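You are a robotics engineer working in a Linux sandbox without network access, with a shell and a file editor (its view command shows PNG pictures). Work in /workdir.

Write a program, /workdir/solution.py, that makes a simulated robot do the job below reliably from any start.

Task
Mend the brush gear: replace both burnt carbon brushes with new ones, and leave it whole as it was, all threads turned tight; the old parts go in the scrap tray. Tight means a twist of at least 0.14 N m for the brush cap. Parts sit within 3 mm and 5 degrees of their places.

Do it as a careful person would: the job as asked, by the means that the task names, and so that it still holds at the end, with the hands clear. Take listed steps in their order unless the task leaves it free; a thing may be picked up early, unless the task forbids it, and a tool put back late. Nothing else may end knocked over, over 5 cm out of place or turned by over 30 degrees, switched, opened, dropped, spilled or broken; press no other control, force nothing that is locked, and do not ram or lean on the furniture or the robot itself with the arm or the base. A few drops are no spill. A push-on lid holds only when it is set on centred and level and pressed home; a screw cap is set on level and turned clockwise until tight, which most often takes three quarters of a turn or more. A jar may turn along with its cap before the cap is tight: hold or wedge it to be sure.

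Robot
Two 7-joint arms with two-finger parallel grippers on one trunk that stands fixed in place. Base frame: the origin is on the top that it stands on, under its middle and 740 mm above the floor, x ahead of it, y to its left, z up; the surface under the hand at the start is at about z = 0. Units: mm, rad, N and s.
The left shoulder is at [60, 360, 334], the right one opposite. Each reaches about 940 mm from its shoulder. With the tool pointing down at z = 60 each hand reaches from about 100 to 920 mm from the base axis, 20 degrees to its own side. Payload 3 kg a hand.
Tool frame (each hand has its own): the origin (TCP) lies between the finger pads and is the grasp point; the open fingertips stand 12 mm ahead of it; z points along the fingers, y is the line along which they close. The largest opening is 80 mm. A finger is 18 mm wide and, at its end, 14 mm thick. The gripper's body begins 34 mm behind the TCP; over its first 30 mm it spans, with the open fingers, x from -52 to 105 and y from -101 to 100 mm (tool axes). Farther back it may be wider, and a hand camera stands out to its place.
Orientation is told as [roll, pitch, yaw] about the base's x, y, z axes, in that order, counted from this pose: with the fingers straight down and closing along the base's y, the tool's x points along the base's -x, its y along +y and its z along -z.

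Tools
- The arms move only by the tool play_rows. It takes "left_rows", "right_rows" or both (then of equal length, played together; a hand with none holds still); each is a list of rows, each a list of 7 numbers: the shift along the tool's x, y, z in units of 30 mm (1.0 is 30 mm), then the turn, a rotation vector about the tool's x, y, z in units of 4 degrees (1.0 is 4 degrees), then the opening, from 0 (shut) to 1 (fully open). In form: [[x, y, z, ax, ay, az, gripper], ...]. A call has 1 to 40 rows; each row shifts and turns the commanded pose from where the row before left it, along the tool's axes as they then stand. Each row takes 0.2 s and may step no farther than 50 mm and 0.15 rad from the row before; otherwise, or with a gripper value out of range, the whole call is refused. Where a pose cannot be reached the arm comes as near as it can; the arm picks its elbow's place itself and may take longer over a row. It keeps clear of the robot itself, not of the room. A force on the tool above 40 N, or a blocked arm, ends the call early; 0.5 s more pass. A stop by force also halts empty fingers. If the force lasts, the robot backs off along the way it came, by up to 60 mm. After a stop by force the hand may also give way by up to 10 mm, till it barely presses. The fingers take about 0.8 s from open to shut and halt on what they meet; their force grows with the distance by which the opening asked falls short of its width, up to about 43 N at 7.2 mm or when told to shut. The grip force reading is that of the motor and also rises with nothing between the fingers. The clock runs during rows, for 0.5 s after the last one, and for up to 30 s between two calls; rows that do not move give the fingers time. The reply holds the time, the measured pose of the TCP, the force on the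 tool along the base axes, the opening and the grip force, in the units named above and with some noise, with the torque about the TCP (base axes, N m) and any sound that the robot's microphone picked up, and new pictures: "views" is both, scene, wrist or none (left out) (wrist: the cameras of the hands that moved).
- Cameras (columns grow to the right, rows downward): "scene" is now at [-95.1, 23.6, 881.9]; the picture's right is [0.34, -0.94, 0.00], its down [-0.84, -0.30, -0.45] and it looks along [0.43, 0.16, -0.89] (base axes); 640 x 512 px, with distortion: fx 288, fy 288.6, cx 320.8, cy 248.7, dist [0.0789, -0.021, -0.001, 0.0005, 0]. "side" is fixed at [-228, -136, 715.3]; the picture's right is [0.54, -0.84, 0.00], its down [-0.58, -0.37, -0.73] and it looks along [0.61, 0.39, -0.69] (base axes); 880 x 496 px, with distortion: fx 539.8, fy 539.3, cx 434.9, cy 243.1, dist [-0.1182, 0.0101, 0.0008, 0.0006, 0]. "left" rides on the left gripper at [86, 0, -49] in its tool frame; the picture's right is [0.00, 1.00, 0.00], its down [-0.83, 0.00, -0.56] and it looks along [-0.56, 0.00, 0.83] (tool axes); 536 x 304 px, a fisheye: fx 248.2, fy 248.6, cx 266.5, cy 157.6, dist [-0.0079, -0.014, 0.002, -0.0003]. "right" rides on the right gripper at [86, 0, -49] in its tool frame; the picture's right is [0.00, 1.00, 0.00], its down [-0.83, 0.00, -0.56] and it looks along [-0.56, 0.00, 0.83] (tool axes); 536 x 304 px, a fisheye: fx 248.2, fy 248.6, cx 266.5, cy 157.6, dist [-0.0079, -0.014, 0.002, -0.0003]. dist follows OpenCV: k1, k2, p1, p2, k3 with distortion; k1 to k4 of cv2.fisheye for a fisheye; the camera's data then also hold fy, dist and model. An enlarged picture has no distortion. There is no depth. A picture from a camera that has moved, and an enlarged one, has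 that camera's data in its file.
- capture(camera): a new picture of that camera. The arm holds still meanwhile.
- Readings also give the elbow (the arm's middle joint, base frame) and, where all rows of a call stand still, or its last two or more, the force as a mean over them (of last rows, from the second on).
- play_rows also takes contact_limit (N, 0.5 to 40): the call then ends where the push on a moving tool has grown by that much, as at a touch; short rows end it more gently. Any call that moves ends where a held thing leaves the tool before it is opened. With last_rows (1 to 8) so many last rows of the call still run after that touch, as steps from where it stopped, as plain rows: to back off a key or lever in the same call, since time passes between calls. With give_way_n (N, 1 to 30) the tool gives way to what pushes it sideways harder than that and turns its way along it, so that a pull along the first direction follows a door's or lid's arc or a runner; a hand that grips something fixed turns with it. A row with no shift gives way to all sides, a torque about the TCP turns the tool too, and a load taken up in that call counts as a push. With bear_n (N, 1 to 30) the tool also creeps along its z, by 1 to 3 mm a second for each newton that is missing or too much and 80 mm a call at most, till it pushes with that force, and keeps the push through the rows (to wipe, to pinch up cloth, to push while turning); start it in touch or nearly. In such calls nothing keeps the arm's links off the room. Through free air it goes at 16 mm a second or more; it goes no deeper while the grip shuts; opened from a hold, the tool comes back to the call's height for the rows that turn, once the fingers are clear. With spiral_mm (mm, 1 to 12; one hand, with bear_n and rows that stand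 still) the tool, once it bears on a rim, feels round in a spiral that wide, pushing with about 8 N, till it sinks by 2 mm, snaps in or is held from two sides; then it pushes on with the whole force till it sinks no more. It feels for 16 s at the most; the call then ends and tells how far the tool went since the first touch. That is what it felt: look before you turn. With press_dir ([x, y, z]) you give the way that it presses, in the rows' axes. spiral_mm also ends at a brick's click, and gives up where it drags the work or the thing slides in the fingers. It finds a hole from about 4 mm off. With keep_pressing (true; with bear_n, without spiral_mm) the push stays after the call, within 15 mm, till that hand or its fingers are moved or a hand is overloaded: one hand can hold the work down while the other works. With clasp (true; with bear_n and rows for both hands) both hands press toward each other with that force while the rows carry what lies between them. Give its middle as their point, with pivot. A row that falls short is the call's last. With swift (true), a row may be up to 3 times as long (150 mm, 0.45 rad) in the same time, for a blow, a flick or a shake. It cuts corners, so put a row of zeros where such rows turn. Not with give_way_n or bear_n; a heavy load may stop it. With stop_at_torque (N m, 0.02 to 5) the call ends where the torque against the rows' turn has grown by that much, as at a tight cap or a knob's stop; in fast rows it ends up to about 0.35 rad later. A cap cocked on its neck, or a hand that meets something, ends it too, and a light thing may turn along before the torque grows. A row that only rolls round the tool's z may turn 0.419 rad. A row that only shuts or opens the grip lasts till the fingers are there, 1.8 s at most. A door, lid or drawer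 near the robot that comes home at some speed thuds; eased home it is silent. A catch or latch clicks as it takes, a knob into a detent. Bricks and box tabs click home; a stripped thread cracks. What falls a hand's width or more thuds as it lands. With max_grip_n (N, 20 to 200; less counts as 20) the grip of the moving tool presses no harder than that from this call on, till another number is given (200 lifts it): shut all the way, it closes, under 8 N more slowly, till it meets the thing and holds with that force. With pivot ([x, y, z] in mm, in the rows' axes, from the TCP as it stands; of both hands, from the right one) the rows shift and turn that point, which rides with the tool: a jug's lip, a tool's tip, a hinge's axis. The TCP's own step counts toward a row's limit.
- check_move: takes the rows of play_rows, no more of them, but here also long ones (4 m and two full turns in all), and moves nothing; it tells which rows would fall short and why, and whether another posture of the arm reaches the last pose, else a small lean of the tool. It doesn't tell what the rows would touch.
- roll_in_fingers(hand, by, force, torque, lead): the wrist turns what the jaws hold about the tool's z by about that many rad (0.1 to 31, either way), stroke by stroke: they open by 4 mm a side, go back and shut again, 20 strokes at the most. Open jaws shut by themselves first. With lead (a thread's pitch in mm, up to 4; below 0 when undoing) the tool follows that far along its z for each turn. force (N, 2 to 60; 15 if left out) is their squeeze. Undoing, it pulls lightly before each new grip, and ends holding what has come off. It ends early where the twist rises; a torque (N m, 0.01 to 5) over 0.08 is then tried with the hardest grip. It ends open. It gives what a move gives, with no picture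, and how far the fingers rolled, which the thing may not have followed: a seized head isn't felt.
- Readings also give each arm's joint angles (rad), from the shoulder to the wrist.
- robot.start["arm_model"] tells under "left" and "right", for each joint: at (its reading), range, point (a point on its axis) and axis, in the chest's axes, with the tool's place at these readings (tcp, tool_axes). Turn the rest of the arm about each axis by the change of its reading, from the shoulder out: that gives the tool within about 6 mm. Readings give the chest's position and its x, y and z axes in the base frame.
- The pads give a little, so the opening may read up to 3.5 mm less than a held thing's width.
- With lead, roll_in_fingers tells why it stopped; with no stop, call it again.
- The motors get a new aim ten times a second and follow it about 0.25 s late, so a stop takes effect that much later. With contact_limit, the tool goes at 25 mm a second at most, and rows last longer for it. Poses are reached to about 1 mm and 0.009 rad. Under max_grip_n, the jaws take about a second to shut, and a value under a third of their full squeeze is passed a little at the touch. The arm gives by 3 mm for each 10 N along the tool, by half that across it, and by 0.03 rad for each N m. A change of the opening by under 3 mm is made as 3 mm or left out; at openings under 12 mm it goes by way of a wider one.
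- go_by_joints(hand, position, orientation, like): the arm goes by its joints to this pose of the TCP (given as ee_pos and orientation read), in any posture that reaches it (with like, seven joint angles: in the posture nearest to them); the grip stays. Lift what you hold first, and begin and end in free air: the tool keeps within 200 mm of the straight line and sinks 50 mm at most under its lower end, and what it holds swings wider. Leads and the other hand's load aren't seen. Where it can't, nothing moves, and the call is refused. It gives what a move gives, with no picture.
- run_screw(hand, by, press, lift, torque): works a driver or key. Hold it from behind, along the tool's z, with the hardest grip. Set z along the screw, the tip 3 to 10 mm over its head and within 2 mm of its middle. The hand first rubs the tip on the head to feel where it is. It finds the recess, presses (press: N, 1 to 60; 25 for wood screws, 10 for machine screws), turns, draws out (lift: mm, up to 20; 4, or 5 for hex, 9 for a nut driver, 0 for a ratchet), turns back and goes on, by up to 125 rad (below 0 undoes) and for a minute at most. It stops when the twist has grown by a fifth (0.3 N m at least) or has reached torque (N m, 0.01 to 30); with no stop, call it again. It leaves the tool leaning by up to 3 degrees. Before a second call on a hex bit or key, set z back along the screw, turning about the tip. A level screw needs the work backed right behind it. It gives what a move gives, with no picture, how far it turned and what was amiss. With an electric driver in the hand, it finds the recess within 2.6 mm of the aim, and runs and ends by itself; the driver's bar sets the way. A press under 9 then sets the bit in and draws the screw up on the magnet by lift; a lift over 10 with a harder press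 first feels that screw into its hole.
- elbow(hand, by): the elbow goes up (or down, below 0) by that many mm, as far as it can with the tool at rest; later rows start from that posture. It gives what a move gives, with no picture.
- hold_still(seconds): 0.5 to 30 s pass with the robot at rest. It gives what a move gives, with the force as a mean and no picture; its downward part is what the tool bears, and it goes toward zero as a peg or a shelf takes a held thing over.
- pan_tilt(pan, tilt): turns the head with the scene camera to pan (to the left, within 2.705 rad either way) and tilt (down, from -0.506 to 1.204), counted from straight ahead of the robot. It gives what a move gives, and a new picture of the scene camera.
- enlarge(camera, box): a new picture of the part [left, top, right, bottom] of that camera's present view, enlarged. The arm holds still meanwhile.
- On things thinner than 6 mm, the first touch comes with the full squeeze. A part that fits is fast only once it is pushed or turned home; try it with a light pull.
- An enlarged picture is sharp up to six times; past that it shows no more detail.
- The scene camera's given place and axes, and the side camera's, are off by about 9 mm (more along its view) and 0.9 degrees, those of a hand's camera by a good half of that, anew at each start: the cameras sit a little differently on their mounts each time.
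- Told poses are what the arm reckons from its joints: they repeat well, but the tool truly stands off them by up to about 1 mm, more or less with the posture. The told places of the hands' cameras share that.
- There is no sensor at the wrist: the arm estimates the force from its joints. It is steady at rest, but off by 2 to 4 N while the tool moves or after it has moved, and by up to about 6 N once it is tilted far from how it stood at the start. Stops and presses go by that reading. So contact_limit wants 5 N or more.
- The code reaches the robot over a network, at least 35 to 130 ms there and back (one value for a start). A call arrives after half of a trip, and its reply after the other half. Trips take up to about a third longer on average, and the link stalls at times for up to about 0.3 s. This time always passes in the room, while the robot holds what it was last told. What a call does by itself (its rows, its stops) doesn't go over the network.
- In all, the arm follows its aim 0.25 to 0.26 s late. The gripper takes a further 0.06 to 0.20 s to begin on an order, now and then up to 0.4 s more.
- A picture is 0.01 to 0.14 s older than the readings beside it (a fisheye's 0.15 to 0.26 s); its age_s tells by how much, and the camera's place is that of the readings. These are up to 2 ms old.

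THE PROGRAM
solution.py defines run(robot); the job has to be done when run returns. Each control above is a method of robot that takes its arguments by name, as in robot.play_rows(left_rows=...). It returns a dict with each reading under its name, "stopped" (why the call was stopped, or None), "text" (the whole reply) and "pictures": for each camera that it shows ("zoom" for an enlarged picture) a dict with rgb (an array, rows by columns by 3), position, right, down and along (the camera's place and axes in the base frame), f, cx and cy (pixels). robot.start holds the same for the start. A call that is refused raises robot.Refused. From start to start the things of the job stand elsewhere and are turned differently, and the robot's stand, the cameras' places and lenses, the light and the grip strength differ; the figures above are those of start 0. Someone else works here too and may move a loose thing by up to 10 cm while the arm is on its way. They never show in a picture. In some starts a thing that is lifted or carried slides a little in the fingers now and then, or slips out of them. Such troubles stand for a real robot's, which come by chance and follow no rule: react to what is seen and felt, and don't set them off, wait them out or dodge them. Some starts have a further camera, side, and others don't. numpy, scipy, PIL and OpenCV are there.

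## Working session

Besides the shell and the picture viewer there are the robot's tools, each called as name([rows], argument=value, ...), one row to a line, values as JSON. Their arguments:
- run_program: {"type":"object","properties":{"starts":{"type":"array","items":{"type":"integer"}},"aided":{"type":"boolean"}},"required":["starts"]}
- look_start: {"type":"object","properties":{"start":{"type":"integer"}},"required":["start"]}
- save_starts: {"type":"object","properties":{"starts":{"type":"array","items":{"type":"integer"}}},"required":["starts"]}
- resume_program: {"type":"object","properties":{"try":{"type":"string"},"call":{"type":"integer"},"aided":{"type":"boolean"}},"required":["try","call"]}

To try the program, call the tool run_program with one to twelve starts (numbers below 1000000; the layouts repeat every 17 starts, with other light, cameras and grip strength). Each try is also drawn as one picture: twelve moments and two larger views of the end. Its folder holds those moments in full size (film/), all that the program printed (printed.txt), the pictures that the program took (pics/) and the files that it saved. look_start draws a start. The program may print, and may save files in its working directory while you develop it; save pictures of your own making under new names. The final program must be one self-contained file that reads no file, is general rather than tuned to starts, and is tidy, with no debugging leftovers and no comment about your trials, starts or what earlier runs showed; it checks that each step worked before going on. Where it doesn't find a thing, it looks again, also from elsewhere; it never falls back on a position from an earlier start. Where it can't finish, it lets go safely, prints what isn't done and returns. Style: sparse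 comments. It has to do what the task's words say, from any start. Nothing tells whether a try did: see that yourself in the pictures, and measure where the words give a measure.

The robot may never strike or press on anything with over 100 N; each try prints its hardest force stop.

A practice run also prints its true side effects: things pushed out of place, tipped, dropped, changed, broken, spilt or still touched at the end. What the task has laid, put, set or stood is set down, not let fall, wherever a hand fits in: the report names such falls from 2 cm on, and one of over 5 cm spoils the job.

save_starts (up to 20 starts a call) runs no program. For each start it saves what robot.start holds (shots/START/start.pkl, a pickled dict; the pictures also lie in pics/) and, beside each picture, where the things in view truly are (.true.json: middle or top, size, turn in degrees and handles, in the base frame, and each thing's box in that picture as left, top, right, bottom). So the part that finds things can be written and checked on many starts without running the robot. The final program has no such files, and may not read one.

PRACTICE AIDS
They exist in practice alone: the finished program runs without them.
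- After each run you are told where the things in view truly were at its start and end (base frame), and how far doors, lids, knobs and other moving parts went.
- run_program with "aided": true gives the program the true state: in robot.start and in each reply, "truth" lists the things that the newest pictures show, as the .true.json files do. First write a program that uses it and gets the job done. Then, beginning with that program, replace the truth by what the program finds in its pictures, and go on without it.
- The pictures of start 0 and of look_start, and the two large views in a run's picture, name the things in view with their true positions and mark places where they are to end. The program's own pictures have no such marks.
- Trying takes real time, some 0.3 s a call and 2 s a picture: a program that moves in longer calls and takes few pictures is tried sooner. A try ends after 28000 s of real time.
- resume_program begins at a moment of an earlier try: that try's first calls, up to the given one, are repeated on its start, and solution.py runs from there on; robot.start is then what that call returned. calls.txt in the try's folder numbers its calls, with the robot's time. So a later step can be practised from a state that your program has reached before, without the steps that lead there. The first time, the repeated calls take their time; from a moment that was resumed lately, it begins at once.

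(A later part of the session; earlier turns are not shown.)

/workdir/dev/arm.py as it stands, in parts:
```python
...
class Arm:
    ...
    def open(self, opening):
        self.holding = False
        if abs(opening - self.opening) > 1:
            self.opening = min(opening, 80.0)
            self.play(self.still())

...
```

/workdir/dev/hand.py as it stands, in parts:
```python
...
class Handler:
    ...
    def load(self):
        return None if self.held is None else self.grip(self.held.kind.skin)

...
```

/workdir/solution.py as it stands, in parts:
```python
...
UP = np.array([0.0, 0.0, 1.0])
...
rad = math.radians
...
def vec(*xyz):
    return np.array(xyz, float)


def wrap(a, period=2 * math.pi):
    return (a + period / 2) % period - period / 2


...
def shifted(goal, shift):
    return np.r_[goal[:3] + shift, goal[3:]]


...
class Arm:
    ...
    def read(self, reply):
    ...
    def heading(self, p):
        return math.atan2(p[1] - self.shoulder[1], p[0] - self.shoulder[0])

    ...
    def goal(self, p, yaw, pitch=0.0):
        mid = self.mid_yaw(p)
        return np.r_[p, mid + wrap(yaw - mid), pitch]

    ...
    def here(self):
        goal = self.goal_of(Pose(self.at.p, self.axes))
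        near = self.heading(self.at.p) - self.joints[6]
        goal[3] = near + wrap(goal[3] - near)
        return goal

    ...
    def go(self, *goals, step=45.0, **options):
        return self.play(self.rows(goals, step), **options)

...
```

```bash
cd /workdir; cat dev/arm.py dev/job.py dev/dbg.py dev/dbg_end.py
```

```text
WRIST, HAND_ENDS = vec(0, 0, -210), np.array([(0, -101, -40), (0, 101, -40), (112, 0, -65)], float)
FINGER = np.array([(x, y, z) for x in (-10, 10) for y, z in ((0, 13), (15, 13), (50, -34), (8, -34), (0, -10))], float)


class Trouble(Exception):
    """The job cannot go on."""


class Lost(Trouble):
    """A thing is not where it should be: gone from its place or from the fingers."""


class Turned(Trouble):
    """A thing is in its place but rests otherwise than was thought."""


class Blocked(Trouble):
    """The arm has not got to where it was sent."""


def tool(goal):
    """Tool pose of a goal [x, y, z, yaw, pitch]; a positive pitch raises the camera's side."""
    return Pose(goal[:3], rot_z(goal[3]) @ rotvec([0, goal[4], 0]) @ DOWN0)


def shifted(goal, shift):
    return np.r_[goal[:3] + shift, goal[3:]]


def backed(goal, by):
    return shifted(goal, -by * tool(goal).R[:, 2])


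class Arm:
    def __init__(self, robot, side):
        self.robot, self.side = robot, side
        model = robot.start["arm_model"][side]
        self.shoulder, self.height = vec(*model["point"][0][:2]), robot.start["chest position"][2]
        self.roll_range = model["range"][6]
        self.mount, self.holding = np.zeros(6), False
        self.read(robot.start)
        self.axes = self.at.R
        pic = robot.start["pictures"][side]
        self.lens = self.at.inv() * camera_pose(pic)
        self.lens_f, self.lens_centre, self.frame = pic["f"], vec(pic["cx"], pic["cy"]), vec(*pic["rgb"].shape[1::-1])
        self.opening = 80.0

    def read(self, reply):
        turn = Rotation.from_euler("xyz", reply[self.side + "_orientation"]).as_matrix()
        self.at = Pose(reply[self.side + "_ee_pos"], turn @ DOWN0)
        self.width = reply[self.side + "_width"]
        self.force = vec(*reply[self.side + "_force"])
        self.torque = vec(*reply[self.side + "_wrist_torque"])
        self.elbow = vec(*reply[self.side + "_elbow"])
        self.joints = reply[self.side + "_joint angles"]
        self.reply = reply
        return reply

    def heading(self, p):
        return math.atan2(p[1] - self.shoulder[1], p[0] - self.shoulder[0])

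    def mid_yaw(self, p):
        return self.heading(p) - np.mean(self.roll_range)

    def goal(self, p, yaw, pitch=0.0):
        mid = self.mid_yaw(p)
        return np.r_[p, mid + wrap(yaw - mid), pitch]

    def goal_of(self, pose):
        R = pose.R @ DOWN0
        return self.goal(pose.p, math.atan2(-R[0, 1], R[1, 1]), math.atan2(-R[2, 0], R[2, 2]))

    def roll_margin(self, goal):
        return np.ptp(self.roll_range) / 2 - abs(goal[3] - self.mid_yaw(goal))

    def strain(self, goal):
        """By about how many mm a goal takes the hand too far out, too straight, or too near the robot's pole or an arm's foot."""
        pose, other_foot = tool(goal), self.shoulder * [1, -1]
        wrist = pose(WRIST)
        way = wrist[:2] - self.shoulder
        far = math.hypot(*way)
        off_pole = way @ other_foot[::-1] / far * -np.sign(self.shoulder[1])
        off_foot = np.linalg.norm(pose(HAND_ENDS)[:, :2] - other_foot, axis=1).min()
        return max(0, 140 - off_pole, 240 - math.dist(wrist[:2], other_foot), 4 * (120 - off_foot), 330 - far,
                   math.hypot(far, wrist[2] - self.height) - 770, 50 - 100 * self.roll_margin(goal),
                   400 * (pose.R[:2, 2] @ way / far - 0.45))

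    @property
    def here(self):
        goal = self.goal_of(Pose(self.at.p, self.axes))
        near = self.heading(self.at.p) - self.joints[6]
        goal[3] = near + wrap(goal[3] - near)
        return goal

    def rows(self, goals, step=45.0, turn=0.14, pause=0):
        rows, last, pose = [], self.here, Pose(self.at.p, self.axes)
        for goal in goals:
            d = goal - last
            if goal is not goals[-1] and np.abs(d * [1, 1, 1, 50, 50]).max() < 0.5:
                continue
            count = math.ceil(max(np.linalg.norm(d[:3]) / step, np.hypot(*d[3:]) / turn, 1e-6))
            for i in range(1, count + 1):
                nxt = tool(last + d * i / count)
                hop = pose.inv() * nxt
                spin = Rotation.from_matrix(hop.R).as_rotvec()
                rows.append([*(hop.p / 30), *(spin / rad(4)), self.opening / 80])
                pose = nxt
            last = goal
            rows += self.still(pause)
        return rows

    def play(self, rows, **options):
        """Plays rows; returns why they were stopped, or None."""
        rows = np.array(rows, float).tolist()
        for i in range(0, len(rows), 40):
            part = rows[i:i + 40]
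            stopped = self.read(self.robot.play_rows(**{self.side + "_rows": part}, **options))["stopped"]
            for row in part:
                self.axes = self.axes @ rotvec(vec(*row[3:6]) * rad(4))
            off = Rotation.from_matrix(self.axes.T @ self.at.R).magnitude()
            if off > 0.03 or "now the measured one" in self.reply["text"]:
                self.axes = self.at.R
            trace(self, part, options)
            if self.holding and self.width < 5:
                self.holding = False
                raise Lost("a part has slipped from the fingers")
            if stopped:
                return stopped
        return None

    def shortfalls(self, *goals):
        """For each row of a way through some goals, whether the arm would fall short of it."""
        if min(self.roll_margin(goal) for goal in goals) < -0.3:
            return [True]
        rows = np.array(self.rows(goals, 150.0, 0.7)).tolist()
        try:
            short = self.robot.check_move(**{self.side + "_rows": rows}).get(self.side + " hand would fall short", "")
        except self.robot.Refused:
            return [True]
        trace_short(goals, short)
        return [str(i + 1) in re.findall(r"\d+", short.split("(")[0]) for i in range(len(rows))]

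    def go(self, *goals, step=45.0, **options):
        return self.play(self.rows(goals, step), **options)

    def mind_elbow(self):
        """Raises an elbow that has drifted to one side; left to itself it would swing out against the wall."""
        drift = abs((self.elbow[:2] - self.shoulder) @ rot_z(self.heading(self.at(WRIST)))[:2, 1])
        if drift > (50 if np.hypot(*self.elbow[:2]) > 240 else 120):
            self.read(self.robot.elbow(hand=self.side, by=300))

    def shun_pole(self):
        """Sets the upper arm so that the elbow will pass to the right of the robot's pole."""
        like = self.joints + (0.45 - self.joints[2]) * vec(-1, 0, 1, 0, 0, 0, 0)
        with contextlib.suppress(self.robot.Refused):
            self.read(self.robot.go_by_joints(hand=self.side, position=self.at.p.tolist(), like=like.tolist(),
                                              orientation=self.reply[self.side + "_orientation"]))
            self.axes = self.at.R
            trace(self, [], "SHUN")

    def reach(self, *goals, within=4.0):
        """Goes through free air and makes sure that it has arrived."""
        rows, stopped = self.rows(goals, pause=1), None
        for stretch in np.array_split(rows, math.ceil(len(rows) / 6)):
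            self.mind_elbow()
            if stopped := self.play(stretch):
                break
        for _ in range(2):
            off = abs(self.here - goals[-1])
            if not stopped and (np.linalg.norm(off[:3]) > within / 2 or off[3:].max() > 0.02):
                stopped = self.play(self.rows(goals[-1:], pause=1))
        if stopped or np.linalg.norm(self.at.p - goals[-1][:3]) > within:
            raise Blocked("the arm cannot get to where it is needed")

    def still(self, count=1):
        return [[0, 0, 0, 0, 0, 0, self.opening / 80]] * count

    def open(self, opening):
        self.holding = False
        if abs(opening - self.opening) > 1:
            self.opening = min(opening, 80.0)
            self.play(self.still())

    def shut(self, narrowest, widest, force=200):
        self.opening = 0.0
        self.play(self.still(2), max_grip_n=force)
        if not narrowest - 3.5 < self.width < widest + 3.5:
            raise Lost("the fingers have missed a part")
        self.holding = True

    def roll(self, angle, lead=0.0, rate=0.41, **options):
        """Turns the tool about its own axis, clockwise as seen from behind, following a thread's lead."""
        self.mind_elbow()
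        count = int(abs(angle) / rate) + 1
        row = [0, 0, lead * angle / FULL / count / 30, 0, 0, angle / count / rad(4), self.opening / 80]
        return self.play([row] * count, **options)

    def look(self, at=None, size=0.0):
        """An enlarged picture of the hand's camera: wide, or of what lies within `size` of a point."""
        middle, half = self.lens_centre, 150.0
        if at is not None:
            q = (self.at * self.lens * Pose(self.mount[:3], rotvec(self.mount[3:]))).local(at)
            off = np.hypot(q[0], q[1]) + 1e-6
            middle = middle + self.lens_f * math.atan2(off, q[2]) * q[:2] / off
            half = np.clip(self.lens_f * math.atan(size / np.linalg.norm(q)), 45, half)
        middle = np.clip(middle, half, self.frame - half)
        box = np.r_[middle - half, middle + half].round().astype(int).tolist()
        view = View(self.robot.enlarge(camera=self.side, box=box)["pictures"]["zoom"], self.mount)
        for side in (-1, 1):
            view.cover(self.at((FINGER + [0, self.width / 2, 0]) * [1, side, 1]))
        return view


STROKE, TIGHT, GENTLE_GRIP = rad(270), 0.3, 28


class Job(Handler):
    def __init__(self, robot):
        super().__init__(robot)
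        self.guard = self.tray = None
        self.caps, self.burnt, self.new = [], [], []

    def steps(self):
        yield "finding the parts", self.survey
        yield "laying out the new brushes", self.lay_out
        yield "taking off the guard", lambda: self.take_off(self.guard)
        for verb, step in (("unscrewing cap", lambda k: self.take_off(self.caps[k])), ("scrapping burnt brush", self.scrap),
                           ("fitting new brush", self.fit_brush), ("screwing on cap", self.screw_on)):
            for k in (0, 1):
                yield f"{verb} {k + 1}", functools.partial(step, k)
        yield "putting the guard back", self.put_on_guard
        yield "taking the hand away", lambda: self.travel(self.arm.goal(self.room.gear([0, 0, 260]), self.arm.here[3]))

    def park_left_arm(self):
        left = Arm(self.robot, "left")
        left.reach(*[np.r_[left.shoulder + 480 * vec(math.cos(a), math.sin(a)), 480, a, 0] for a in np.radians([30, 70, 110])],
                   within=40)
        a = rad(152)
        with contextlib.suppress(self.robot.Refused):
            self.robot.go_by_joints(hand="left", position=[*(left.shoulder + 520 * vec(math.cos(a), math.sin(a))), 480],
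                                    orientation=[0, 0, a], like=[-a, 0.1, 0, 1.5, 0, 1.4, 0])

    def spot(self):
        """Rough pose of the gear, from the head's camera."""
        for pan in (None, 0.0, 0.7, -0.5):
            if pan is not None:
                self.robot.pan_tilt(pan=pan, tilt=1.1)
            gear = spot_gear(View(self.robot.enlarge(camera="scene", box=[120, 60, 520, 420])["pictures"]["zoom"]))
            if gear is not None:
                return gear
        raise Trouble("the brush gear cannot be seen")

    def survey(self):
        arm = self.arm
        self.park_left_arm()
        arm.reach(shifted(arm.here, UP * max(0, 340 - arm.at.p[2])))
        rough = self.spot()
        views = self.shots(rough, APPROACH)
        ring = self.shots(rough, RING)
        views += self.shots(rough, BEYOND)
        gear = calibrate(ring, views, arm.mount, rough)
        if gear is None:
            raise Trouble("the brush gear cannot be made out")
        views += ring
        room = self.room = Room(gear, np.median(np.vstack([v.soft[:380][v.clear[:380] > 0] for v in ring]), 0), arm.shoulder)
        self.guard = room.add(GUARD, *[gear.moved(GUARD_SEAT * UP)] * 2)
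        self.caps, self.burnt = ([room.add(kind, seat, seat) for seat in (holder.moved(z * UP) for holder in room.holders)]
                                 for kind, z in ((CAP, CAP_SEAT), (BURNT, BRUSH_SEAT)))
        trace_pose("gear", self, GUARD, gear)
        for view in views:
            room.carve(view)
        for stations in ([], FURTHER):
            more = self.shots(gear, stations)
            views += more
            for view in more:
                room.carve(view)
            if self.tray is None:
                for pose in self.pick_out(views, TRAY, gear([120, 60, 0]), 400, 1):
                    self.tray = room.add(TRAY, pose)
                    room.bound[over(TRAY.shape[0], pose, room.cells, 7)] = 0
                    room.trim_leaflet()
            self.new += [room.add(NEW, pose) for pose in self.pick_out(views, NEW, gear([80, 80, 0]), 420, 2 - len(self.new))]
            if self.tray and len(self.new) == 2:
                break
        else:
            raise Trouble("the scrap tray and two new brushes cannot all be found")
        for view in views:
            room.carve(view)
        # A brush behind the gear is fitted first, while the hand has most room there.
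        self.new.sort(key=lambda brush: gear.local(brush.pose.p)[1])
        for thing in [self.tray] + self.new:
            trace_pose("seen", self, thing.kind, thing.pose)

    def lay_out(self):
        """Moves the new brushes that lie to roomy places, while the table and the tray are still empty."""
        def move(brush):
            if not upright(brush.pose) and self.pick_up(brush):
                self.park(self.square_grips, self.as_held())

        for brush in self.new:
            self.insist(brush, functools.partial(move, brush))

    def seat_seen(self, thing, freedom):
        """The pose of a thing on its seat as a look shows it, or None."""
        box = thing.pose(thing.kind.corners)
        views = self.room.prepare([self.look(box.mean(0), thing.kind.size + 20)], thing)
        pose, share = max((fit(views, thing.kind.shape, thing.pose.moved(z * UP), freedom, 3) for z in (0, 4, 8)),
                          key=lambda found: found[1])
        trace_sits(self, thing, pose, share, rate(views, thing.kind, pose)[0])
        return pose if share > 0.4 else None

    def sits(self, thing, felt):
        """Whether a thing is down on its seat: as a look shows it, or failing that as it was felt."""
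        pose = self.seat_seen(thing, SEATED)
        return felt if pose is None else pose.p[2] < thing.seat.p[2] + 2.5

    def pull(self, thing):
        """Grips a thing on its seat and, if it is a cap, unscrews it."""
        arm, kind = self.arm, thing.kind
        yaw = arm.mid_yaw(thing.pose.p) - STROKE / 2 if kind is CAP else self.room.gear.yaw + HALF / 2 * (kind is not GUARD)
        arm.opening = kind.widths[kind is GUARD] + 20
        self.travel(backed(arm.goal(thing.pose([0, 0, kind.hold]), yaw), HOVER))
        seen = self.seat_seen(thing, vec(2, 2, 0.3, 0, 0, 0))
        if seen is not None and np.linalg.norm(seen.p - thing.pose.p) < 4:
            thing.pose = thing.pose.moved((seen.p - thing.pose.p) * [1, 1, 0])
            thing.seat = thing.seat.moved((seen.p - thing.seat.p) * [1, 1, 0])
        self.seize(thing, arm.goal(thing.pose([0, 0, kind.hold]), yaw))
        if kind is CAP:
            self.unscrew()

    def unscrew(self):
        arm, start = self.arm, self.arm.here[3]
        for stroke in range(16):
            arm.roll(-STROKE, CAP_LEAD)
            if stroke >= 3:
                at = arm.here
                if not arm.go(shifted(at, 7 * UP), step=1.2, contact_limit=12) and arm.at.p[2] > at[2] + 5:
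                    return
                arm.go(at)
            arm.open(46)
            arm.roll(arm.here[3] - start)
            arm.shut(*CAP.widths)
        self.let_go(arm.width)
        raise Trouble("a cap does not come off")

    def take_off(self, thing):
        def attempt():
            if thing.seated:
                self.pull(thing)
            elif self.room.on_plate(thing.pose(thing.kind.corners), 5).any():
                self.fetch(thing, rad(35))
            if self.held:
                self.park(self.square_grips)

        self.insist(thing, attempt)

    def in_tray(self, thing):
        return over(TRAY.shape[0], self.tray.pose, thing.pose(thing.kind.corners), 4).all()

    def scrap(self, k):
        brush, was_set_down = self.burnt[k], []

        def attempt():
            if brush.seated:
                self.pull(brush)
            elif was_set_down and self.in_tray(brush) or not self.pick_up(brush):
                if self.in_tray(brush):
                    return
                raise Trouble("the hand cannot get at a burnt brush")
            self.check_tray()
            best = vec((-26, 26)[k], 0, TRAY_FLOOR)
            places = grid(-39, 40, -13, 14, 13, TRAY_FLOOR).reshape(-1, 3)
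            self.park(None, self.as_held(), [(3 * math.dist(at, best), self.tray.pose(at)) for at in places])
            was_set_down.append(True)
            brush.pose = self.glance(BURNT, brush.pose, 9, brush) or self.miss(brush)

        self.insist(brush, attempt)
        brush.seat = None

    def miss(self, thing):
        raise Lost(f"a {thing.kind.name} is not where it was set down")

    def check_tray(self):
        """Looks at the tray from above; if it has been moved, finds it and what is in it again."""
        tray, was = self.tray, self.tray.pose
        inside = [brush for brush in self.burnt if brush.pose and self.in_tray(brush)]
        self.travel(self.arm.goal(was([0, 0, 150]), self.arm.here[3]))
        seen = self.glance(TRAY, was, 16, tray)
        if seen is None:
            self.find(tray)
        else:
            tray.pose = seen
        for brush in inside:
            brush.pose = tray.pose * was.inv() * brush.pose

    def mount(self, thing, attempt, lean=0.0):
        """Fetches a thing and tries to seat it; after a miss it is set down and taken anew."""
        def persist():
            for _ in range(5):
                if thing.seated:
                    self.pull(thing)
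                    self.park(self.square_grips)
                self.fetch(thing, lean)
                if attempt():
                    return
                trace_note("MISS", thing.kind.name)
                if self.held:
                    self.park(self.square_grips)
            raise Trouble(f"a {thing.kind.name} does not go home")

        self.insist(thing, persist)

    def fit_brush(self, k):
        arm, brush, holder = self.arm, self.new[k], self.room.holders[k]
        brush.seat = holder.moved(BRUSH_SEAT * UP)

        def push_in():
            seat = max((brush.seat * flat(0, 0, 0, turn) for turn in (0, HALF)),
                       key=lambda pose: arm.roll_margin(self.goal_for(pose)))
            view = self.hover(seat, 54)
            if view is None:
                return False
            slot, share = fit([view], HOLDER, holder, vec(2, 2, 0, 0, 0, 0), 2)
            trace_holder(self, k, slot, share)
            goal = self.goal_for(seat.moved((slot.p - holder.p) * (share > 0.5)))
            arm.go(shifted(goal, 43 * UP), step=10)
            arm.go(shifted(goal, 34 * UP), step=5, contact_limit=8)
            arm.go(shifted(goal, -2 * UP), step=2, contact_limit=6)
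            if arm.at.p[2] > goal[2] + 3:
                arm.play(arm.still(2), bear_n=10, spiral_mm=3, press_dir=(-UP @ arm.axes).tolist())
            if arm.at.p[2] > goal[2] + 6:
                return False
            felt, brush.pose = arm.at.p[2] < goal[2] + 3, brush.seat
            self.let_go(arm.width)
            return self.sits(brush, felt)

        self.mount(brush, push_in, rad(25))

    def screw_on(self, k):
        arm, cap = self.arm, self.caps[k]
        seat = cap.seat
        start = arm.mid_yaw(seat.p) + STROKE / 2

        def set_on():
            turned = Pose(seat.p, rot_z(start - self.goal_for(seat)[3]) @ seat.R)
            if self.hover(turned, 42) is None:
                return False
            goal = self.goal_for(turned)
            if not arm.go(shifted(goal, 28 * UP), step=5, contact_limit=8):
                arm.go(shifted(goal, 4 * UP), step=2, contact_limit=5)
            if arm.at.p[2] > goal[2] + 13:
                return False
            cap.pose = seat
            turns = self.tighten(seat, start)
            self.let_go(CAP.widths[0] - 9)
            return turns is not None and self.sits(cap, turns > 2.3)

        self.mount(cap, set_on)

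    def tighten(self, seat, start):
        """Turns a cap till the twist stops it twice running; returns how many turns it took, or None."""
        arm, stops, turned = self.arm, 0, 0.0
        for _ in range(14):
            arm.shut(*CAP.widths, GENTLE_GRIP)
            stopped = arm.roll(STROKE, 0, 0.41 if turned < 2 and not stops else 0.2, bear_n=5, stop_at_torque=TIGHT)
            turn = start - arm.here[3]
            turned += turn / FULL
            stops = 0 if "torque" not in str(stopped) else stops + 1 if turn < rad(35) else 1
            arm.open(46)
            if stops > 1:
                trace_note("turned", turned)
                return turned
            arm.roll(-turn)
            arm.go(np.r_[seat([0, 0, CAP.hold + max(0, 8.5 - CAP_LEAD * turned)]), start, 0])
        return None

    def put_on_guard(self):
        arm, guard = self.arm, self.guard

        def press_on():
            if self.hover(guard.seat, 54) is None:
                return False
            goal = self.goal_for(guard.seat)
            arm.go(shifted(goal, 44 * UP), step=10)
            if arm.go(shifted(goal, 10 * UP), step=5, contact_limit=8):
                return False
            arm.go(shifted(goal, -6 * UP), step=1.5, contact_limit=8)
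            for force in (18, 26, 30, 30):
                if "snap" not in arm.reply["text"]:
                    arm.play(arm.still(8), bear_n=force)
            if "snap" not in arm.reply["text"]:
                return False
            guard.pose = guard.seat
            self.let_go(arm.width, 70)
            return self.sits(guard, True)

        self.mount(guard, press_on)


def run(robot):
    job = Job(robot)
    steps = list(job.steps())
    for done, (name, step) in enumerate(steps):
        trace_step(job, name)
        try:
            step()
        except (Trouble, robot.Refused) as why:
            trace_error()
            job.give_up()
            print(f"Stopped: {why}. Not done: {', '.join(name for name, _ in steps[done:])}.")
            return
    trace_step(job, "end")


np.set_printoptions(suppress=True, precision=1, linewidth=200)
VERBOSE = True
LOGF = open('log.txt', 'w')
TRUTH = []


def log(*a):
    print(*a, file=LOGF, flush=True)


def extra(rep):
    t = rep['text'].split('\n')
    return [l for l in t if not l.startswith(('hardest', 'left_', 'right_', 'chest', 'head', 'time', 'stops so far', 'right joints', 'left joints'))]


def trace(arm, rows, options):
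    h = arm.here
    log(f"  t{arm.reply['time']:.1f} n{len(rows)} p{arm.at.p} y{math.degrees(h[3]):.1f} p{math.degrees(h[4]):.1f} w{arm.width} f{arm.force} tz{arm.torque[2]} e{arm.elbow.round()} j{arm.joints[2]:.1f}", options or '', *[e.replace('; the commanded pose is now the measured one', '').split('; the commanded pose now')[0] for e in extra(arm.reply)])


def pstr(pose):
    return f"{pose.p} yaw{math.degrees(pose.yaw):.1f} z{(pose.R[:, 2] * 100).round()}"


NAMES = {'guard': 'brush guard', 'new brush': 'new carbon brush', 'burnt brush': 'burnt carbon brush'}


def tstr(job, kind, p):
    ts = [t for t in job.arm.truth if t['name'] == NAMES.get(kind.name, kind.name) and 'centre' in t]
    if not ts: return ''
    t = min(ts, key=lambda t: np.linalg.norm(vec(*t['centre'])[:2] - p[:2]))
    return f"TRUE {t['centre']} yaw{t['yaw']} tilt{t['tilt']}"


def trace_seed(kind, rest, at, m, pose, score):
    log(f'    seed {kind.name} {rest}@{at[0]:.0f},{at[1]:.0f}:{m:.2f}>{score:.2f}')


def trace_glance(job, kind, pose, found, score):
    log('GLANCE', job.arm.pic_no, kind.name, pstr(pose), '->', found and pstr(found), f'{score:.2f}', tstr(job, kind, pose.p))
    keep('glance', job, kind=kind.name, pose=(pose.p, pose.R))


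def trace_pose(what, job, kind, pose):
    log(what.upper(), kind.name, pstr(pose), tstr(job, kind, pose.p), job.arm.mount * [1, 1, 1, 1e3, 1e3, 1e3] if what == 'gear' else '')
    if what in ('lost', 'found'): print(what, kind.name, pstr(pose), job.arm.reply['time']); keep(what, job, kind=kind.name)


HAND = [0, 0]


def trace_hand(a, b):
    HAND[:] = a, b


def trace_note(*a):
    log('NOTE', *a)
    if a[0] in ('LOST', 'MISS', 'CLINGS'): print(*a)


def trace_short(goals, short):
    if short: log('    short', [(g[:3].round().tolist(), round(math.degrees(g[3])), round(math.degrees(g[4]))) for g in goals[-1:]], short[:130])


def trace_error():
    import traceback
    log(traceback.format_exc())


def trace_grip(job, grip, slid):
    d = Rotation.from_matrix(grip.R @ job.grip.R.T).as_rotvec(degrees=True)[1]
    log('GRIP', job.arm.pic_no, job.held.kind.name, job.grip.p, '->', grip.p - job.grip.p, f'{d:.1f} {HAND[0]:.2f} {HAND[1]:.2f}', 'SLID' * slid, pstr(job.arm.at * grip), tstr(job, job.held.kind, job.arm.at.p))
    if slid: print('slid', job.held.kind.name, job.arm.reply['time'])
    keep('grip', job, kind=job.held.kind.name)


def trace_sits(job, thing, pose, share, score):
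    log('SITS', job.arm.pic_no, thing.kind.name, pose.p - thing.pose.p, f'{share:.2f} {score:.2f}', pose.p, tstr(job, thing.kind, pose.p))
    keep('sits', job, kind=thing.kind.name)


def keep(what, job, **more):
    import pickle
    P = lambda p: None if p is None else (p.p, p.R)
    r = job.room
    d = dict(what=what, call=CALLS[0], at=P(job.arm.at), width=job.arm.width, mount=job.arm.mount, grip=P(job.grip), truth=job.arm.truth, **more)
    if r is not None:
        d.update(gear=P(r.gear), tint=r.tint, things=[(t.kind.name, P(t.pose)) for t in r.things])
        if what == 'step' and 'guard' in more['name']: d['bound'] = r.bound.astype(np.int16)
    with open('keep.pkl', 'ab') as f: pickle.dump(d, f)


def trace_holder(job, k, holder, share):
    log('HOLDER', k, (holder.p - job.room.holders[k].p) @ job.arm.axes, f'{share:.2f}')


def trace_step(job, name):
    log('STEP', name, job.arm.reply['time'], 'call', CALLS[0])
    keep('step', job, name=name)
    STRESS.update(job=job, step=name)
    if STRESS.get('tip'): _tip(job, name)
    if STRESS.get('lane') and name == 'fitting new brush 1': _lane(job)
    if name == 'end': print('end', job.arm.reply['time'])


CALLS = [0]


class Counting:
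    def __init__(self, robot):
        self._r = robot

    def __getattr__(self, name):
        f = getattr(self._r, name)
        if name in ('start', 'Refused'): return f
        def call(**k):
            CALLS[0] += 1
            r = f(**k)
            if name == 'enlarge':
                Arm.truth = r.get('truth', []); Arm.pic_no = CALLS[0]
            return r
        return call


Arm.truth = []
STRESS = {}
_play = Arm.play
_rng = np.random.default_rng()


def _stress(self, rows, **options):
    job = STRESS.get('job')
    if job and self.holding and job.held and not options and len(rows) > 3 and abs(self.here[4]) < 0.1 and abs(rows[0][5]) < 3:
        key = (STRESS['step'], job.held.kind.name)
        if key not in STRESS and _rng.random() < STRESS["p"].get(key[1], 0) / 3:
            STRESS[key] = 1
            k = _rng.integers(1, len(rows))
            _play(self, rows[:k])
            log('NOTE TEST DROP', key, self.at.p); print('test drop', key[0], self.at.p.round())
            self.read(self.robot.play_rows(right_rows=[[0] * 6 + [(self.width + 10) / 80]] * 2))
            return _play(self, self.still(2))
    return _play(self, rows, **options)


def _tip(job, name):
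    thing = {'screwing on cap 1': job.caps and job.caps[0], 'screwing on cap 2': job.caps and job.caps[1]}.get(name)
    if not thing: return
    real = job.slanted_grips
    try:
        if thing.kind is GUARD:
            job.slanted_grips = lambda t: [(0, job.arm.goal(grip_point(t, t.kind.hold, rad(48)), t.pose.yaw + s * HALF / 2, rad(48))) for s in (-1, 1)] if upright(t.pose) else real(t)
        elif name[-1] == '2':
            job.slanted_grips = lambda t: [(0, job.arm.goal(g[:3], g[3] + HALF * lying(t.pose), g[4])) for c, g in real(t)]
        for _ in range(5):
            if upright(thing.pose) or name[-1] == '2' and lying(thing.pose):
                job.insist(thing, lambda: job.turn_up(thing))
        log('NOTE TEST TIPPED', pstr(thing.pose)); print('test tipped', name, pstr(thing.pose))
    except Trouble as why:
        trace_error(); print('test tip failed', why)
        if job.held: job.park(None, job.as_held())
    job.__dict__.pop('slanted_grips', None)


def _lane(job):
    b = job.new[0]
    job.insist(b, lambda: job.fetch(b, rad(25)))
    g = job.arm.goal(job.room.gear([_rng.uniform(-40, 50), _rng.uniform(-100, -85), 60]), rad(-45 + _rng.uniform(-15, 15)), rad(22))
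    lift = max(0, 6 - job.room.gauge(30, job.load, margin=-1)(g))
    job.travel(shifted(g, 60 * UP)); job.arm.go(shifted(g, lift * UP), step=5, contact_limit=8)
    log('NOTE TEST LANE', g, lift); print('test lane', job.room.gear.local(g[:3]).round(), round(lift))
    job.arm.open(36); job.arm.play(job.arm.still(3))
    job.arm.go(shifted(job.arm.here, 80 * UP))
    job.find(b)
    print('lane local', job.room.gear.local(b.pose.p).round())


Arm.play = _stress
STRESS['lane'] = True
STRESS['tip'] = False
STRESS['p'] = {}


_run = run


def run(robot):
    try:
        _run(Counting(robot))
    except Exception:
        import traceback
        log(traceback.format_exc()); print(traceback.format_exc().strip().split('\n')[-1])
```

```bash
cd /workdir; cat ev.sh mv.sh sh.sh; ls runs | tail -10; grep -n "STEP\|NOTE\|FOUND\|LOST" runs/052_start1/log.txt | cut -c1-150 | tail -30; cat dev/t35.py
```

```text
# ev.sh run from-pattern [n] : events
grep -v '^ ' runs/$1/log.txt | sed -n "/$2/,\$p" | sed 's/z\[ *-\?0\. *-\?0\. *100\.\]//g; s/  */ /g; s/\.0\b//g' | cut -c1-190 | head -${3:-30}
# mv.sh run t0 t1 : all lines between two times
awk -v a=$2 -v b=$3 '/^  t/{t=substr($1,2)+0} t>=a&&t<=b' runs/$1/log.txt | grep -v '^    seed\|^  File\|^    [a-rt-z~^]' | sed 's/z\[ *-\?0\. *-\?0\. *100\.\]//g; s/  */ /g; s/\.0\b//g; s/(right hand)//; s/(the readings are from after the stop)//; s/hardest press.*: /HP /; s/tz[-0-9.]* //; s/contact_limit/cl/' | cut -c1-${4:-200}
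# sh.sh run from n : compact planning view
grep -E "^(STEP|GLANCE|NOTE|LOST|FOUND|REVIEWED|    short|.*SHUN)" runs/$1/log.txt | sed -n "/$2/,\$p" | sed 's/ -> .* TRUE/ T/; s/z\[ *-\?0\. *-\?0\. *100\.\]//g; s/  */ /g; s/\.0\b//g; s/the arm would meet the//; s/short by//; s/row [0-9, ]* (/(/; s/ n0 .* e\[/ e[/; s/; an.*//; s/; no .*//' | cut -c1-110 | awk '/short/{n++; if(n>'${4:-2}') next} !/short/{n=0} {print}' | head -${3:-40}
051_start83
051_start84
052_start1
052_start10
052_start3
052_start31
052_start63
052_start65
052_start83
052_start84
1:STEP finding the parts 0.0 call 0
35:STEP laying out the new brushes 50.8 call 46
36:STEP taking off the guard 50.8 call 46
51:STEP unscrewing cap 1 89.2 call 63
82:STEP unscrewing cap 2 151.2 call 99
115:STEP scrapping burnt brush 1 215.2 call 134
134:STEP scrapping burnt brush 2 241.0 call 156
151:STEP fitting new brush 1 266.0 call 176
152:NOTE grips 131
166:NOTE TEST LANE [387.8  29.1  60.   -0.7   0.4] 0
171:LOST new brush [381.8  34.2 120.9] yaw-132.1 z[ 28. -25.  93.] TRUE [340.0, 293.0, 23.0] yaw44.0 tilt0 
190:FOUND new brush [386.9  14.9  10. ] yaw-141.2 z[ 63. -78.   0.] TRUE [389.0, 14.0, 10.0] yaw-141.0 tilt90 
191:NOTE grips 0
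192:NOTE grips 28
207:NOTE grips 1
222:NOTE grips 54
from t32 import *
# simulate the erecting of a lying brush in crowded rooms, without the robot
import off
off.trace_note=lambda *a:None
trace_note=off.trace_note
runs=pickle.load(open('/workdir/tmp/runs17.pkl','rb'))
def move(arm,g): arm.at=tool(g); arm.axes=arm.at.R; arm.joints=[0]*6+[arm.heading(g)-g[3]]
def hold(h,t,grips,tight=False):
    plan=h.plan_grip(t,grips,tight)
    if plan is None: return False
    _,goal,_=plan; arm=h.arm; move(arm,goal); arm.width=spanned(t,goal)
    h.held,h.grip,t.pose=t,arm.at.inv()*t.pose,None
    h.askew=False; LOG.append(f'take{"T"*tight} {t.kind.name[:5]} y{math.degrees(goal[3]):.0f}p{math.degrees(goal[4]):.0f}')
    return True
def put(h,pose):
    g=h.goal_for(pose); t=h.held; arm=h.arm
    t.pose=t.kind.resting(*pose.p[:2],pose(t.kind.corners)[:,2].min(),0,squared(pose.R,UP)); h.held=None
    move(arm,backed(g,40)); LOG.append(f'@{pose.p[0]:.0f},{pose.p[1]:.0f},{pose.p[2]:.0f}s{arm.strain(g):.0f}'); return True
rng=np.random.default_rng(int(sys.argv[1])); kind=sys.argv[2]
for L,r in sorted(runs.items())[int(sys.argv[1])%2::2]:
    k=rng.integers(1,3)
    h=handler(r,f'fitting new brush {k}' if kind=='b' else f'screwing on cap {k}')
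    for t in h.room.things:
        if t.kind is not TRAY and h.room.on_plate(t.pose.p) and t.pose.p[2]>70: t.seat=t.pose
    h.arm.shortfalls=lambda *g:[max(h.arm.strain(x) for x in g[-2:])>45]
    h.lift_clear=lambda:None; h.visit=lambda g:False
    h.take=lambda t,g,tight=False:hold(h,t,g,tight); h.set_down=lambda p:put(h,p)
    b=[t for t in h.room.things if t.kind is (NEW if kind=='b' else CAP) and not t.seated][0]
    top=h.room.heights(b)
    while True:
        at=(b.pose.p[:2]+rng.normal(0,35,2)) if rng.random()<0.5 else h.room.gear.p[:2]+rng.normal(0,70,2)
        p=b.kind.resting(*at,0,rng.uniform(0,7),b.kind.rests[rng.integers(1,3)])
        if top[tuple(h.room.index(p(b.kind.skin)).T)].max()<1: break
    b.pose=p; LOG.clear(); t0=time.time()
    try: h.fetch(b,rad(25)*(kind=='b')); res='OK'
    except Trouble as e: res=str(e)
    print(f'L{L}',k,h.room.gear.local(p.p).round().astype(int),res,f'{time.time()-t0:.0f}s',' '.join(LOG)[:170].replace('take ','').replace('new b ',''),flush=True)
```

```bash
cd /workdir; sed -n 190,262p runs/052_start1/log.txt | grep -v '^    seed' | sed 's/z\[ *-\?0\. *-\?0\. *100\.\]//g; s/  */ /g; s/\.0\b//g; s/tz[-0-9.]* //; s/f\[[^]]*\]//' | cut -c1-170 | head -70; grep -h "^  t" runs/049_start63/log.txt | awk 'NR%14==0' | sed 's/f\[[^]]*\]//; s/  */ /g' | cut -c1-90 | head -5
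```

```text
FOUND new brush [386.9 14.9 10. ] yaw-141.2 z[ 63. -78. 0.] TRUE [389, 14, 10] yaw-141 tilt90 
NOTE grips 0
NOTE grips 28
 t326.5 n6 p[394.7 4. 212.5] y-51.2 p12 w35.6  e[ 120. -298. 649.] j-0.4 
 t328.1 n5 p[394.6 2.9 61. ] y-51.2 p12 w35.6  e[ 166. -194. 595.] j-0.3 
GLANCE 217 new brush [386.9 14.9 10. ] yaw-141.2 z[ 63. -78. 0.] -> [385.9 16.3 10. ] yaw38.9 z[ 63. -78. 0.] 0.65 TRUE [389, 14, 10] yaw-141 tilt90
 t330.5 n1 p[391.9 9.5 44.4] y-51.1 p12 w35.6  e[ 172. -182. 584.] j-0.2 
 t332.6 n7 p[388.1 12.6 14.3] y-51.1 p12 w35.6  e[ 184. -166. 566.] j-0.2 {'contact_limit': 12}
 t334 n2 p[388.1 12.5 14.6] y-51.1 p12 w12.1  e[ 184. -166. 566.] j-0.2 {'max_grip_n': 200}
 t337.1 n3 p[388. 12.6 27. ] y-51.1 p12 w11.8  e[ 178. -173. 574.] j-0.2 
 t339.8 n5 p[383.2 27. 130.6] y-43.6 p12 w11.8  e[ 142. -232. 623.] j-0.3 
 t341.4 n5 p[361.6 97.3 130.1] y-6.1 p12.2 w11.8  e[ 148. -193. 601.] j-0.2 
 t342.9 n5 p[352.5 125.1 130.3] y8.9 p12.2 w11.8  e[ 151. -178. 590.] j-0.2 
 t344.4 n4 p[352.4 125.3 114.7] y8.9 p12.2 w11.8  e[ 154. -171. 583.] j-0.2 {'contact_limit': 8}
 t347.2 n17 p[352.4 125.1 102.4] y8.9 p12.2 w11.8  e[ 157. -166. 578.] j-0.2 {'contact_limit': 6} stopped in row 10 (right hand): the force on the tool changed by as much
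 t348.2 n1 p[352.4 125.2 102.3] y8.9 p12.2 w29.8  e[ 157. -166. 578.] j-0.2 
 t349.4 n2 p[360.7 126. 141.7] y8.9 p12.2 w29.8  e[ 153. -182. 592.] j-0.2 
NOTE grips 1
 t351 n4 p[394.4 132.8 141.5] y8.9 p40.8 w36  e[ 230. -151. 518.] j-0.1 
 t352.4 n4 p[404. 133.4 135.8] y8.9 p48 w36  e[ 254. -145. 485.] j-0.1 
GLANCE 235 new brush [347.7 124.3 98. ] yaw-81.1 z[99. 15. -0.] -> [348.5 125.5 98. ] yaw98.9 z[99. 15. 0.] 0.44 TRUE [352, 125, 98] yaw-81 tilt90
 t355.6 n1 p[390.6 132.5 123.4] y8.9 p48 w36  e[ 249. -143. 489.] j-0.1 
 t357.4 n6 p[369.7 128.2 103.9] y8.9 p48 w36  e[ 242. -142. 495.] j-0.1 {'contact_limit': 12}
 t358.8 n2 p[369.7 128.2 103.9] y8.9 p48 w11.8  e[ 242. -142. 495.] j-0.1 {'max_grip_n': 200}
 t362.3 n3 p[369.5 128.2 116.2] y8.9 p48 w11.8  e[ 240. -145. 502.] j-0.1 
 t364.2 n6 p[375.3 51.1 126.2] y2.2 p18.1 w11.8  e[ 163. -207. 604.] j-0.2 
 t366.3 n6 p[384.3 -64.5 126.4] y-7.8 p-26.8 w11.8  e[ 119. -269. 642.] j-0.9 
 t368.4 n6 p[ 388. -103.1 72.7] y-11.1 p-41.8 w11.8  e[-29. -95. 503.] j-1.3 
 t370.8 n5 p[ 387.2 -102.2 55.8] y-11.1 p-41.8 w11.8  e[-20. -90. 500.] j-1.1 {'contact_limit': 8}
 t374.2 n16 p[ 388.8 -101.8 41.8] y-11.1 p-41.8 w11.8  e[ -9. -83. 492.] j-0.9 {'contact_limit': 6} stopped in row 12 (right hand): the force on the tool changed by as mu
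 t375.2 n1 p[ 388.8 -101.8 41.7] y-11.1 p-41.8 w29.8  e[ -9. -83. 492.] j-0.9 
 t376.5 n3 p[362.1 -97.8 71. ] y-11.1 p-41.8 w29.8  e[ -47. -113. 519.] j-1 
NOTE grips 54
 t381.8 n6 p[ 384. -101.8 92.9] y-11.1 p-13.9 w35.6  e[ 201. -214. 590.] j0.2 
 t383.4 n5 p[ 391.8 -104. 92. ] y-11.1 p-2.2 w35.6  e[ 245. -240. 575.] j0.3 
 t384.4 n2 p[ 391.7 -103.9 90.9] y-11.1 p-2.2 w35.6  e[ 246. -239. 574.] j0.3 
 t385.4 n2 p[ 391.8 -104.8 89.7] y-11.1 p-0 w35.6  e[ 249. -242. 573.] j0.3 
GLANCE 255 new brush [ 394. -104. 23.] yaw-101.1 -> [ 392.1 -101.8 23. ] yaw79.7 0.68 TRUE [395, -103, 23] yaw-101 tilt0
 t387.8 n1 p[ 392.1 -101.9 74.7] y-10.3 p0 w35.6  e[ 259. -241. 564.] j0.3 
 t389.8 n7 p[ 393.6 -101.8 43.7] y-10.3 p0 w35.6  e[ 277. -238. 546.] j0.4 {'contact_limit': 12}
 t391.2 n2 p[ 393.6 -101.8 43.8] y-10.3 p0 w11.8  e[ 277. -238. 546.] j0.4 {'max_grip_n': 200}
 t392.4 n3 p[ 393.4 -101.6 56. ] y-10.3 p0 w11.8  e[ 273. -243. 552.] j0.4 
 short [([347, 125, 156], 135, -1)] row 1, 2, 3, 4, 5, 6 (row 1: joint 5, 6 at its end (1 is at the shoulder); short by 62 mm and 0 rad; another posture of the ar
 short [([347, 125, 156], 135, -1)] row 2, 3, 4, 5, 6, 7, 8, 9 (row 2: joint 5, 6 at its end (1 is at the shoulder); short by 38 mm and 0.017 rad; another posture o
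 short [([337, 142, 200], 135, 0)] row 1, 2, 3, 4, 5, 6 (row 1: joint 5, 6 at its end (1 is at the shoulder); short by 106 mm and 0 rad; another posture of the a
 short [([337, 142, 200], 135, 0)] row 2, 3, 4, 5, 6, 7, 8 (row 2: joint 5, 6 at its end (1 is at the shoulder); short by 38 mm and 0.017 rad; another posture of t
 short [([347, 125, 156], 135, -1)] row 1, 2, 3, 4, 5, 6 (row 1: joint 5, 6 at its end (1 is at the shoulder); short by 62 mm and 0 rad; another posture of the ar
 short [([347, 125, 156], 135, -1)] row 2, 3, 4, 5, 6, 7, 8, 9 (row 2: joint 5, 6 at its end (1 is at the shoulder); short by 38 mm and 0.017 rad; another posture o
 short [([337, 142, 200], 135, 0)] row 1, 2, 3, 4, 5, 6 (row 1: joint 5, 6 at its end (1 is at the shoulder); short by 106 mm and 0 rad; another posture of the a
 short [([337, 142, 200], 135, 0)] row 2, 3, 4, 5, 6, 7, 8 (row 2: joint 5, 6 at its end (1 is at the shoulder); short by 38 mm and 0.017 rad; another posture of t
Traceback (most recent call last):
 File "solution.py", line 1872, in run
 step()
 ~~~~^^
 File "solution.py", line 1803, in fit_brush
 self.mount(brush, push_in, rad(25))
 ~~~~~~~~~~^^^^^^^^^^^^^^^^^^^^^^^^^
 File "solution.py", line 1777, in mount
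 self.insist(thing, persist)
 ~~~~~~~~~~~^^^^^^^^^^^^^^^^
 File "solution.py", line 1557, in insist
 return action()
 File "solution.py", line 1770, in persist
 if attempt():
 ~~~~~~~^^
 File "solution.py", line 1786, in push_in
 view = self.hover(seat, 54)
 File "solution.py", line 1407, in hover
 self.travel(shifted(self.goal_for(pose), height * UP))
 ~~~~~~~~~~~^^^^^^^^^^^^^^^^^^^^^^^^^^^^^^^^^^^^^^^^^^^
```

```bash
cd /workdir; tail -22 runs/052_start1/calls.txt | cut -c1-110; python - <<'E'
import pickle,glob
f=sorted(glob.glob('/workdir/shots/*/start.pkl'))[0]
s=pickle.load(open(f,'rb'))
import numpy as np
m=s['arm_model']['right']
for k in m: print(k, np.round(np.array(m[k],float),2).tolist())
E
```

```text
297 400.2 s check_move
298 400.4 s check_move
299 400.5 s check_move
300 402.7 s check_move
301 402.8 s check_move
302 403.0 s check_move
303 403.2 s check_move
304 403.3 s check_move
305 403.4 s check_move
306 403.6 s check_move
307 403.8 s check_move
308 403.9 s check_move
309 404.0 s check_move
310 405.4 s play_rows
311 406.9 s play_rows
312 407.9 s play_rows
313 409.5 s play_rows
314 412.1 s play_rows
315 413.3 s play_rows
316 414.5 s play_rows
317 415.6 s play_rows
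318 416.5 s play_rows
at [0.55, 0.28, 0.1, 1.73, -0.03, 1.13, 0.66]
range [[-2.86, 2.86], [-1.73, 1.73], [-2.86, 2.86], [0.1, 3.04], [-2.86, 2.86], [-0.58, 3.12], [-3.65, 2.08]]
point [[60.0, -360.0, 0.0], [60.0, -360.0, 0.0], [135.0, -314.5, 303.6], [198.0, -266.4, 280.8], [502.5, -34.5, 192.7], [502.5, -34.5, 192.7], [572.2, 19.3, 85.7]]
axis [[0.0, 0.0, 1.0], [-0.52, 0.85, 0.0], [0.24, 0.14, 0.96], [-0.6, 0.8, 0.03], [0.72, 0.55, -0.42], [-0.61, 0.79, 0.0], [0.0, 0.0, -1.0]]
slides [0.0, 0.0, 0.0, 0.0, 0.0, 0.0, 0.0]
tcp [572.2, 19.3, -14.3]
tool_axes [[-1.0, -0.0, -0.0], [-0.0, 1.0, 0.0], [0.0, 0.0, -1.0]]
```

```bash
cd /workdir; grep -n "39[0-3]\.[0-9] s" runs/052_start1/calls.txt | head -8; cp solution.py /workdir/tmp/sol_dev.py; cat dev/{geo,fit,shapes,coarse,calib,sight,room,arm}.py > solution.py; cat >> solution.py <<'E'

np.set_printoptions(suppress=True, precision=2, linewidth=200)
def trace(*a): pass
def trace_short(*a): pass
def run(robot):
    class R:
        def __getattr__(s, n): return getattr(robot, n)
    arm = Arm.__new__(Arm)
    arm.robot, arm.side = robot, 'right'
    arm.shoulder, arm.height, arm.roll_range = vec(60, -360), 334, [-3.65, 2.08]
    arm.mount, arm.holding, arm.opening = np.zeros(6), False, 0
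    arm.read(robot.start); arm.axes = arm.at.R
    def show(w): print(w, arm.at.p, np.degrees(arm.here[3:]), vec(*arm.joints), arm.elbow, arm.width, arm.reply['time'], arm.reply['stopped'] if 'stopped' in arm.reply else '')
    show('start')
    arm.go(shifted(arm.here, 160 * UP), step=25); show('rise')
    g = arm.goal(vec(340, 130, 230), rad(135))
    like = [0.6, 0.14, 0.45, 2.29, -0.09, 0.73, arm.heading(g) - g[3]]
    try:
        arm.read(robot.go_by_joints(hand='right', position=g[:3].tolist(), orientation=[0, 0, wrap(g[3])], like=like)); arm.axes = arm.at.R
        show('gbj'); print(arm.reply['text'][-400:])
    except robot.Refused as e: print('refused', e)
E
```

```text
258:258 391.2 s play_rows
259:259 392.4 s play_rows
260:260 392.6 s check_move
261:261 392.7 s check_move
262:262 393.0 s check_move
263:263 393.1 s check_move
264:264 393.2 s check_move
265:265 393.4 s check_move
```

resume_program(try="052_start1", call=259)

```text
start 1: the program ran to its end; ended at 394 s after 2 calls; force stops 0; side effects: br new1 is still touched; picture: runs/053_start1/film.png
truly, at the start (base frame, mm): new carbon brush middle [231.0, 426.0, 23.0], turned 59.0 degrees; new carbon brush middle [340.0, 293.0, 23.0], turned 44.0 degrees; brush guard middle [325.0, 99.0, 104.0], turned -135.0 degrees; scrap top [487.0, 224.0, 4.0], turned -30.0 degrees; leaflet middle [639.0, 59.0, 133.0], turned -130.0 degrees; yellow coil middle [559.0, 495.0, 12.0], turned -116.0 degrees; blue coil middle [626.0, 569.0, 12.0], turned -150.0 degrees; scrap tray middle [487.0, 224.0, 15.0], turned -30.0 degrees; blue coil middle [626.0, 428.0, 12.0], turned -139.0 degrees; red coil middle [689.0, 499.0, 12.0], turned -155.0 degrees
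truly, at the end (base frame, mm): new carbon brush middle [231.0, 426.0, 23.0], turned 59.0 degrees; new carbon brush middle [394.0, -103.0, 68.0], turned -101.0 degrees; brush cap middle [266.0, 238.0, 14.0], turned 166.0 degrees; brush cap middle [286.0, 291.0, 14.0], turned -137.0 degrees; brush guard middle [197.0, 149.0, 30.0], turned -155.0 degrees; burnt carbon brush middle [513.0, 210.0, 27.0], turned -135.0 degrees; burnt carbon brush middle [465.0, 235.0, 27.0], turned -135.0 degrees; scrap top [487.0, 224.0, 4.0], turned -30.0 degrees; leaflet middle [639.0, 59.0, 133.0], turned -130.0 degrees; scrap tray middle [487.0, 224.0, 15.0], turned -30.0 degrees
start [ 393.6 -101.7   55.8] [-10.59  -1.49] [ 0.37  0.6   0.41  2.07  2.65 -0.54 -1.81] [ 273.1 -242.9  552.2] 11.8 392.4 None
rise [ 391.9 -102.5   88.9] [-10.59  -1.49] [ 0.47  0.51  0.27  2.07  2.86 -0.57 -2.02] [ 249.1 -239.   572. ] 11.8 393.4 None
refused it found no way there; nothing moved
```

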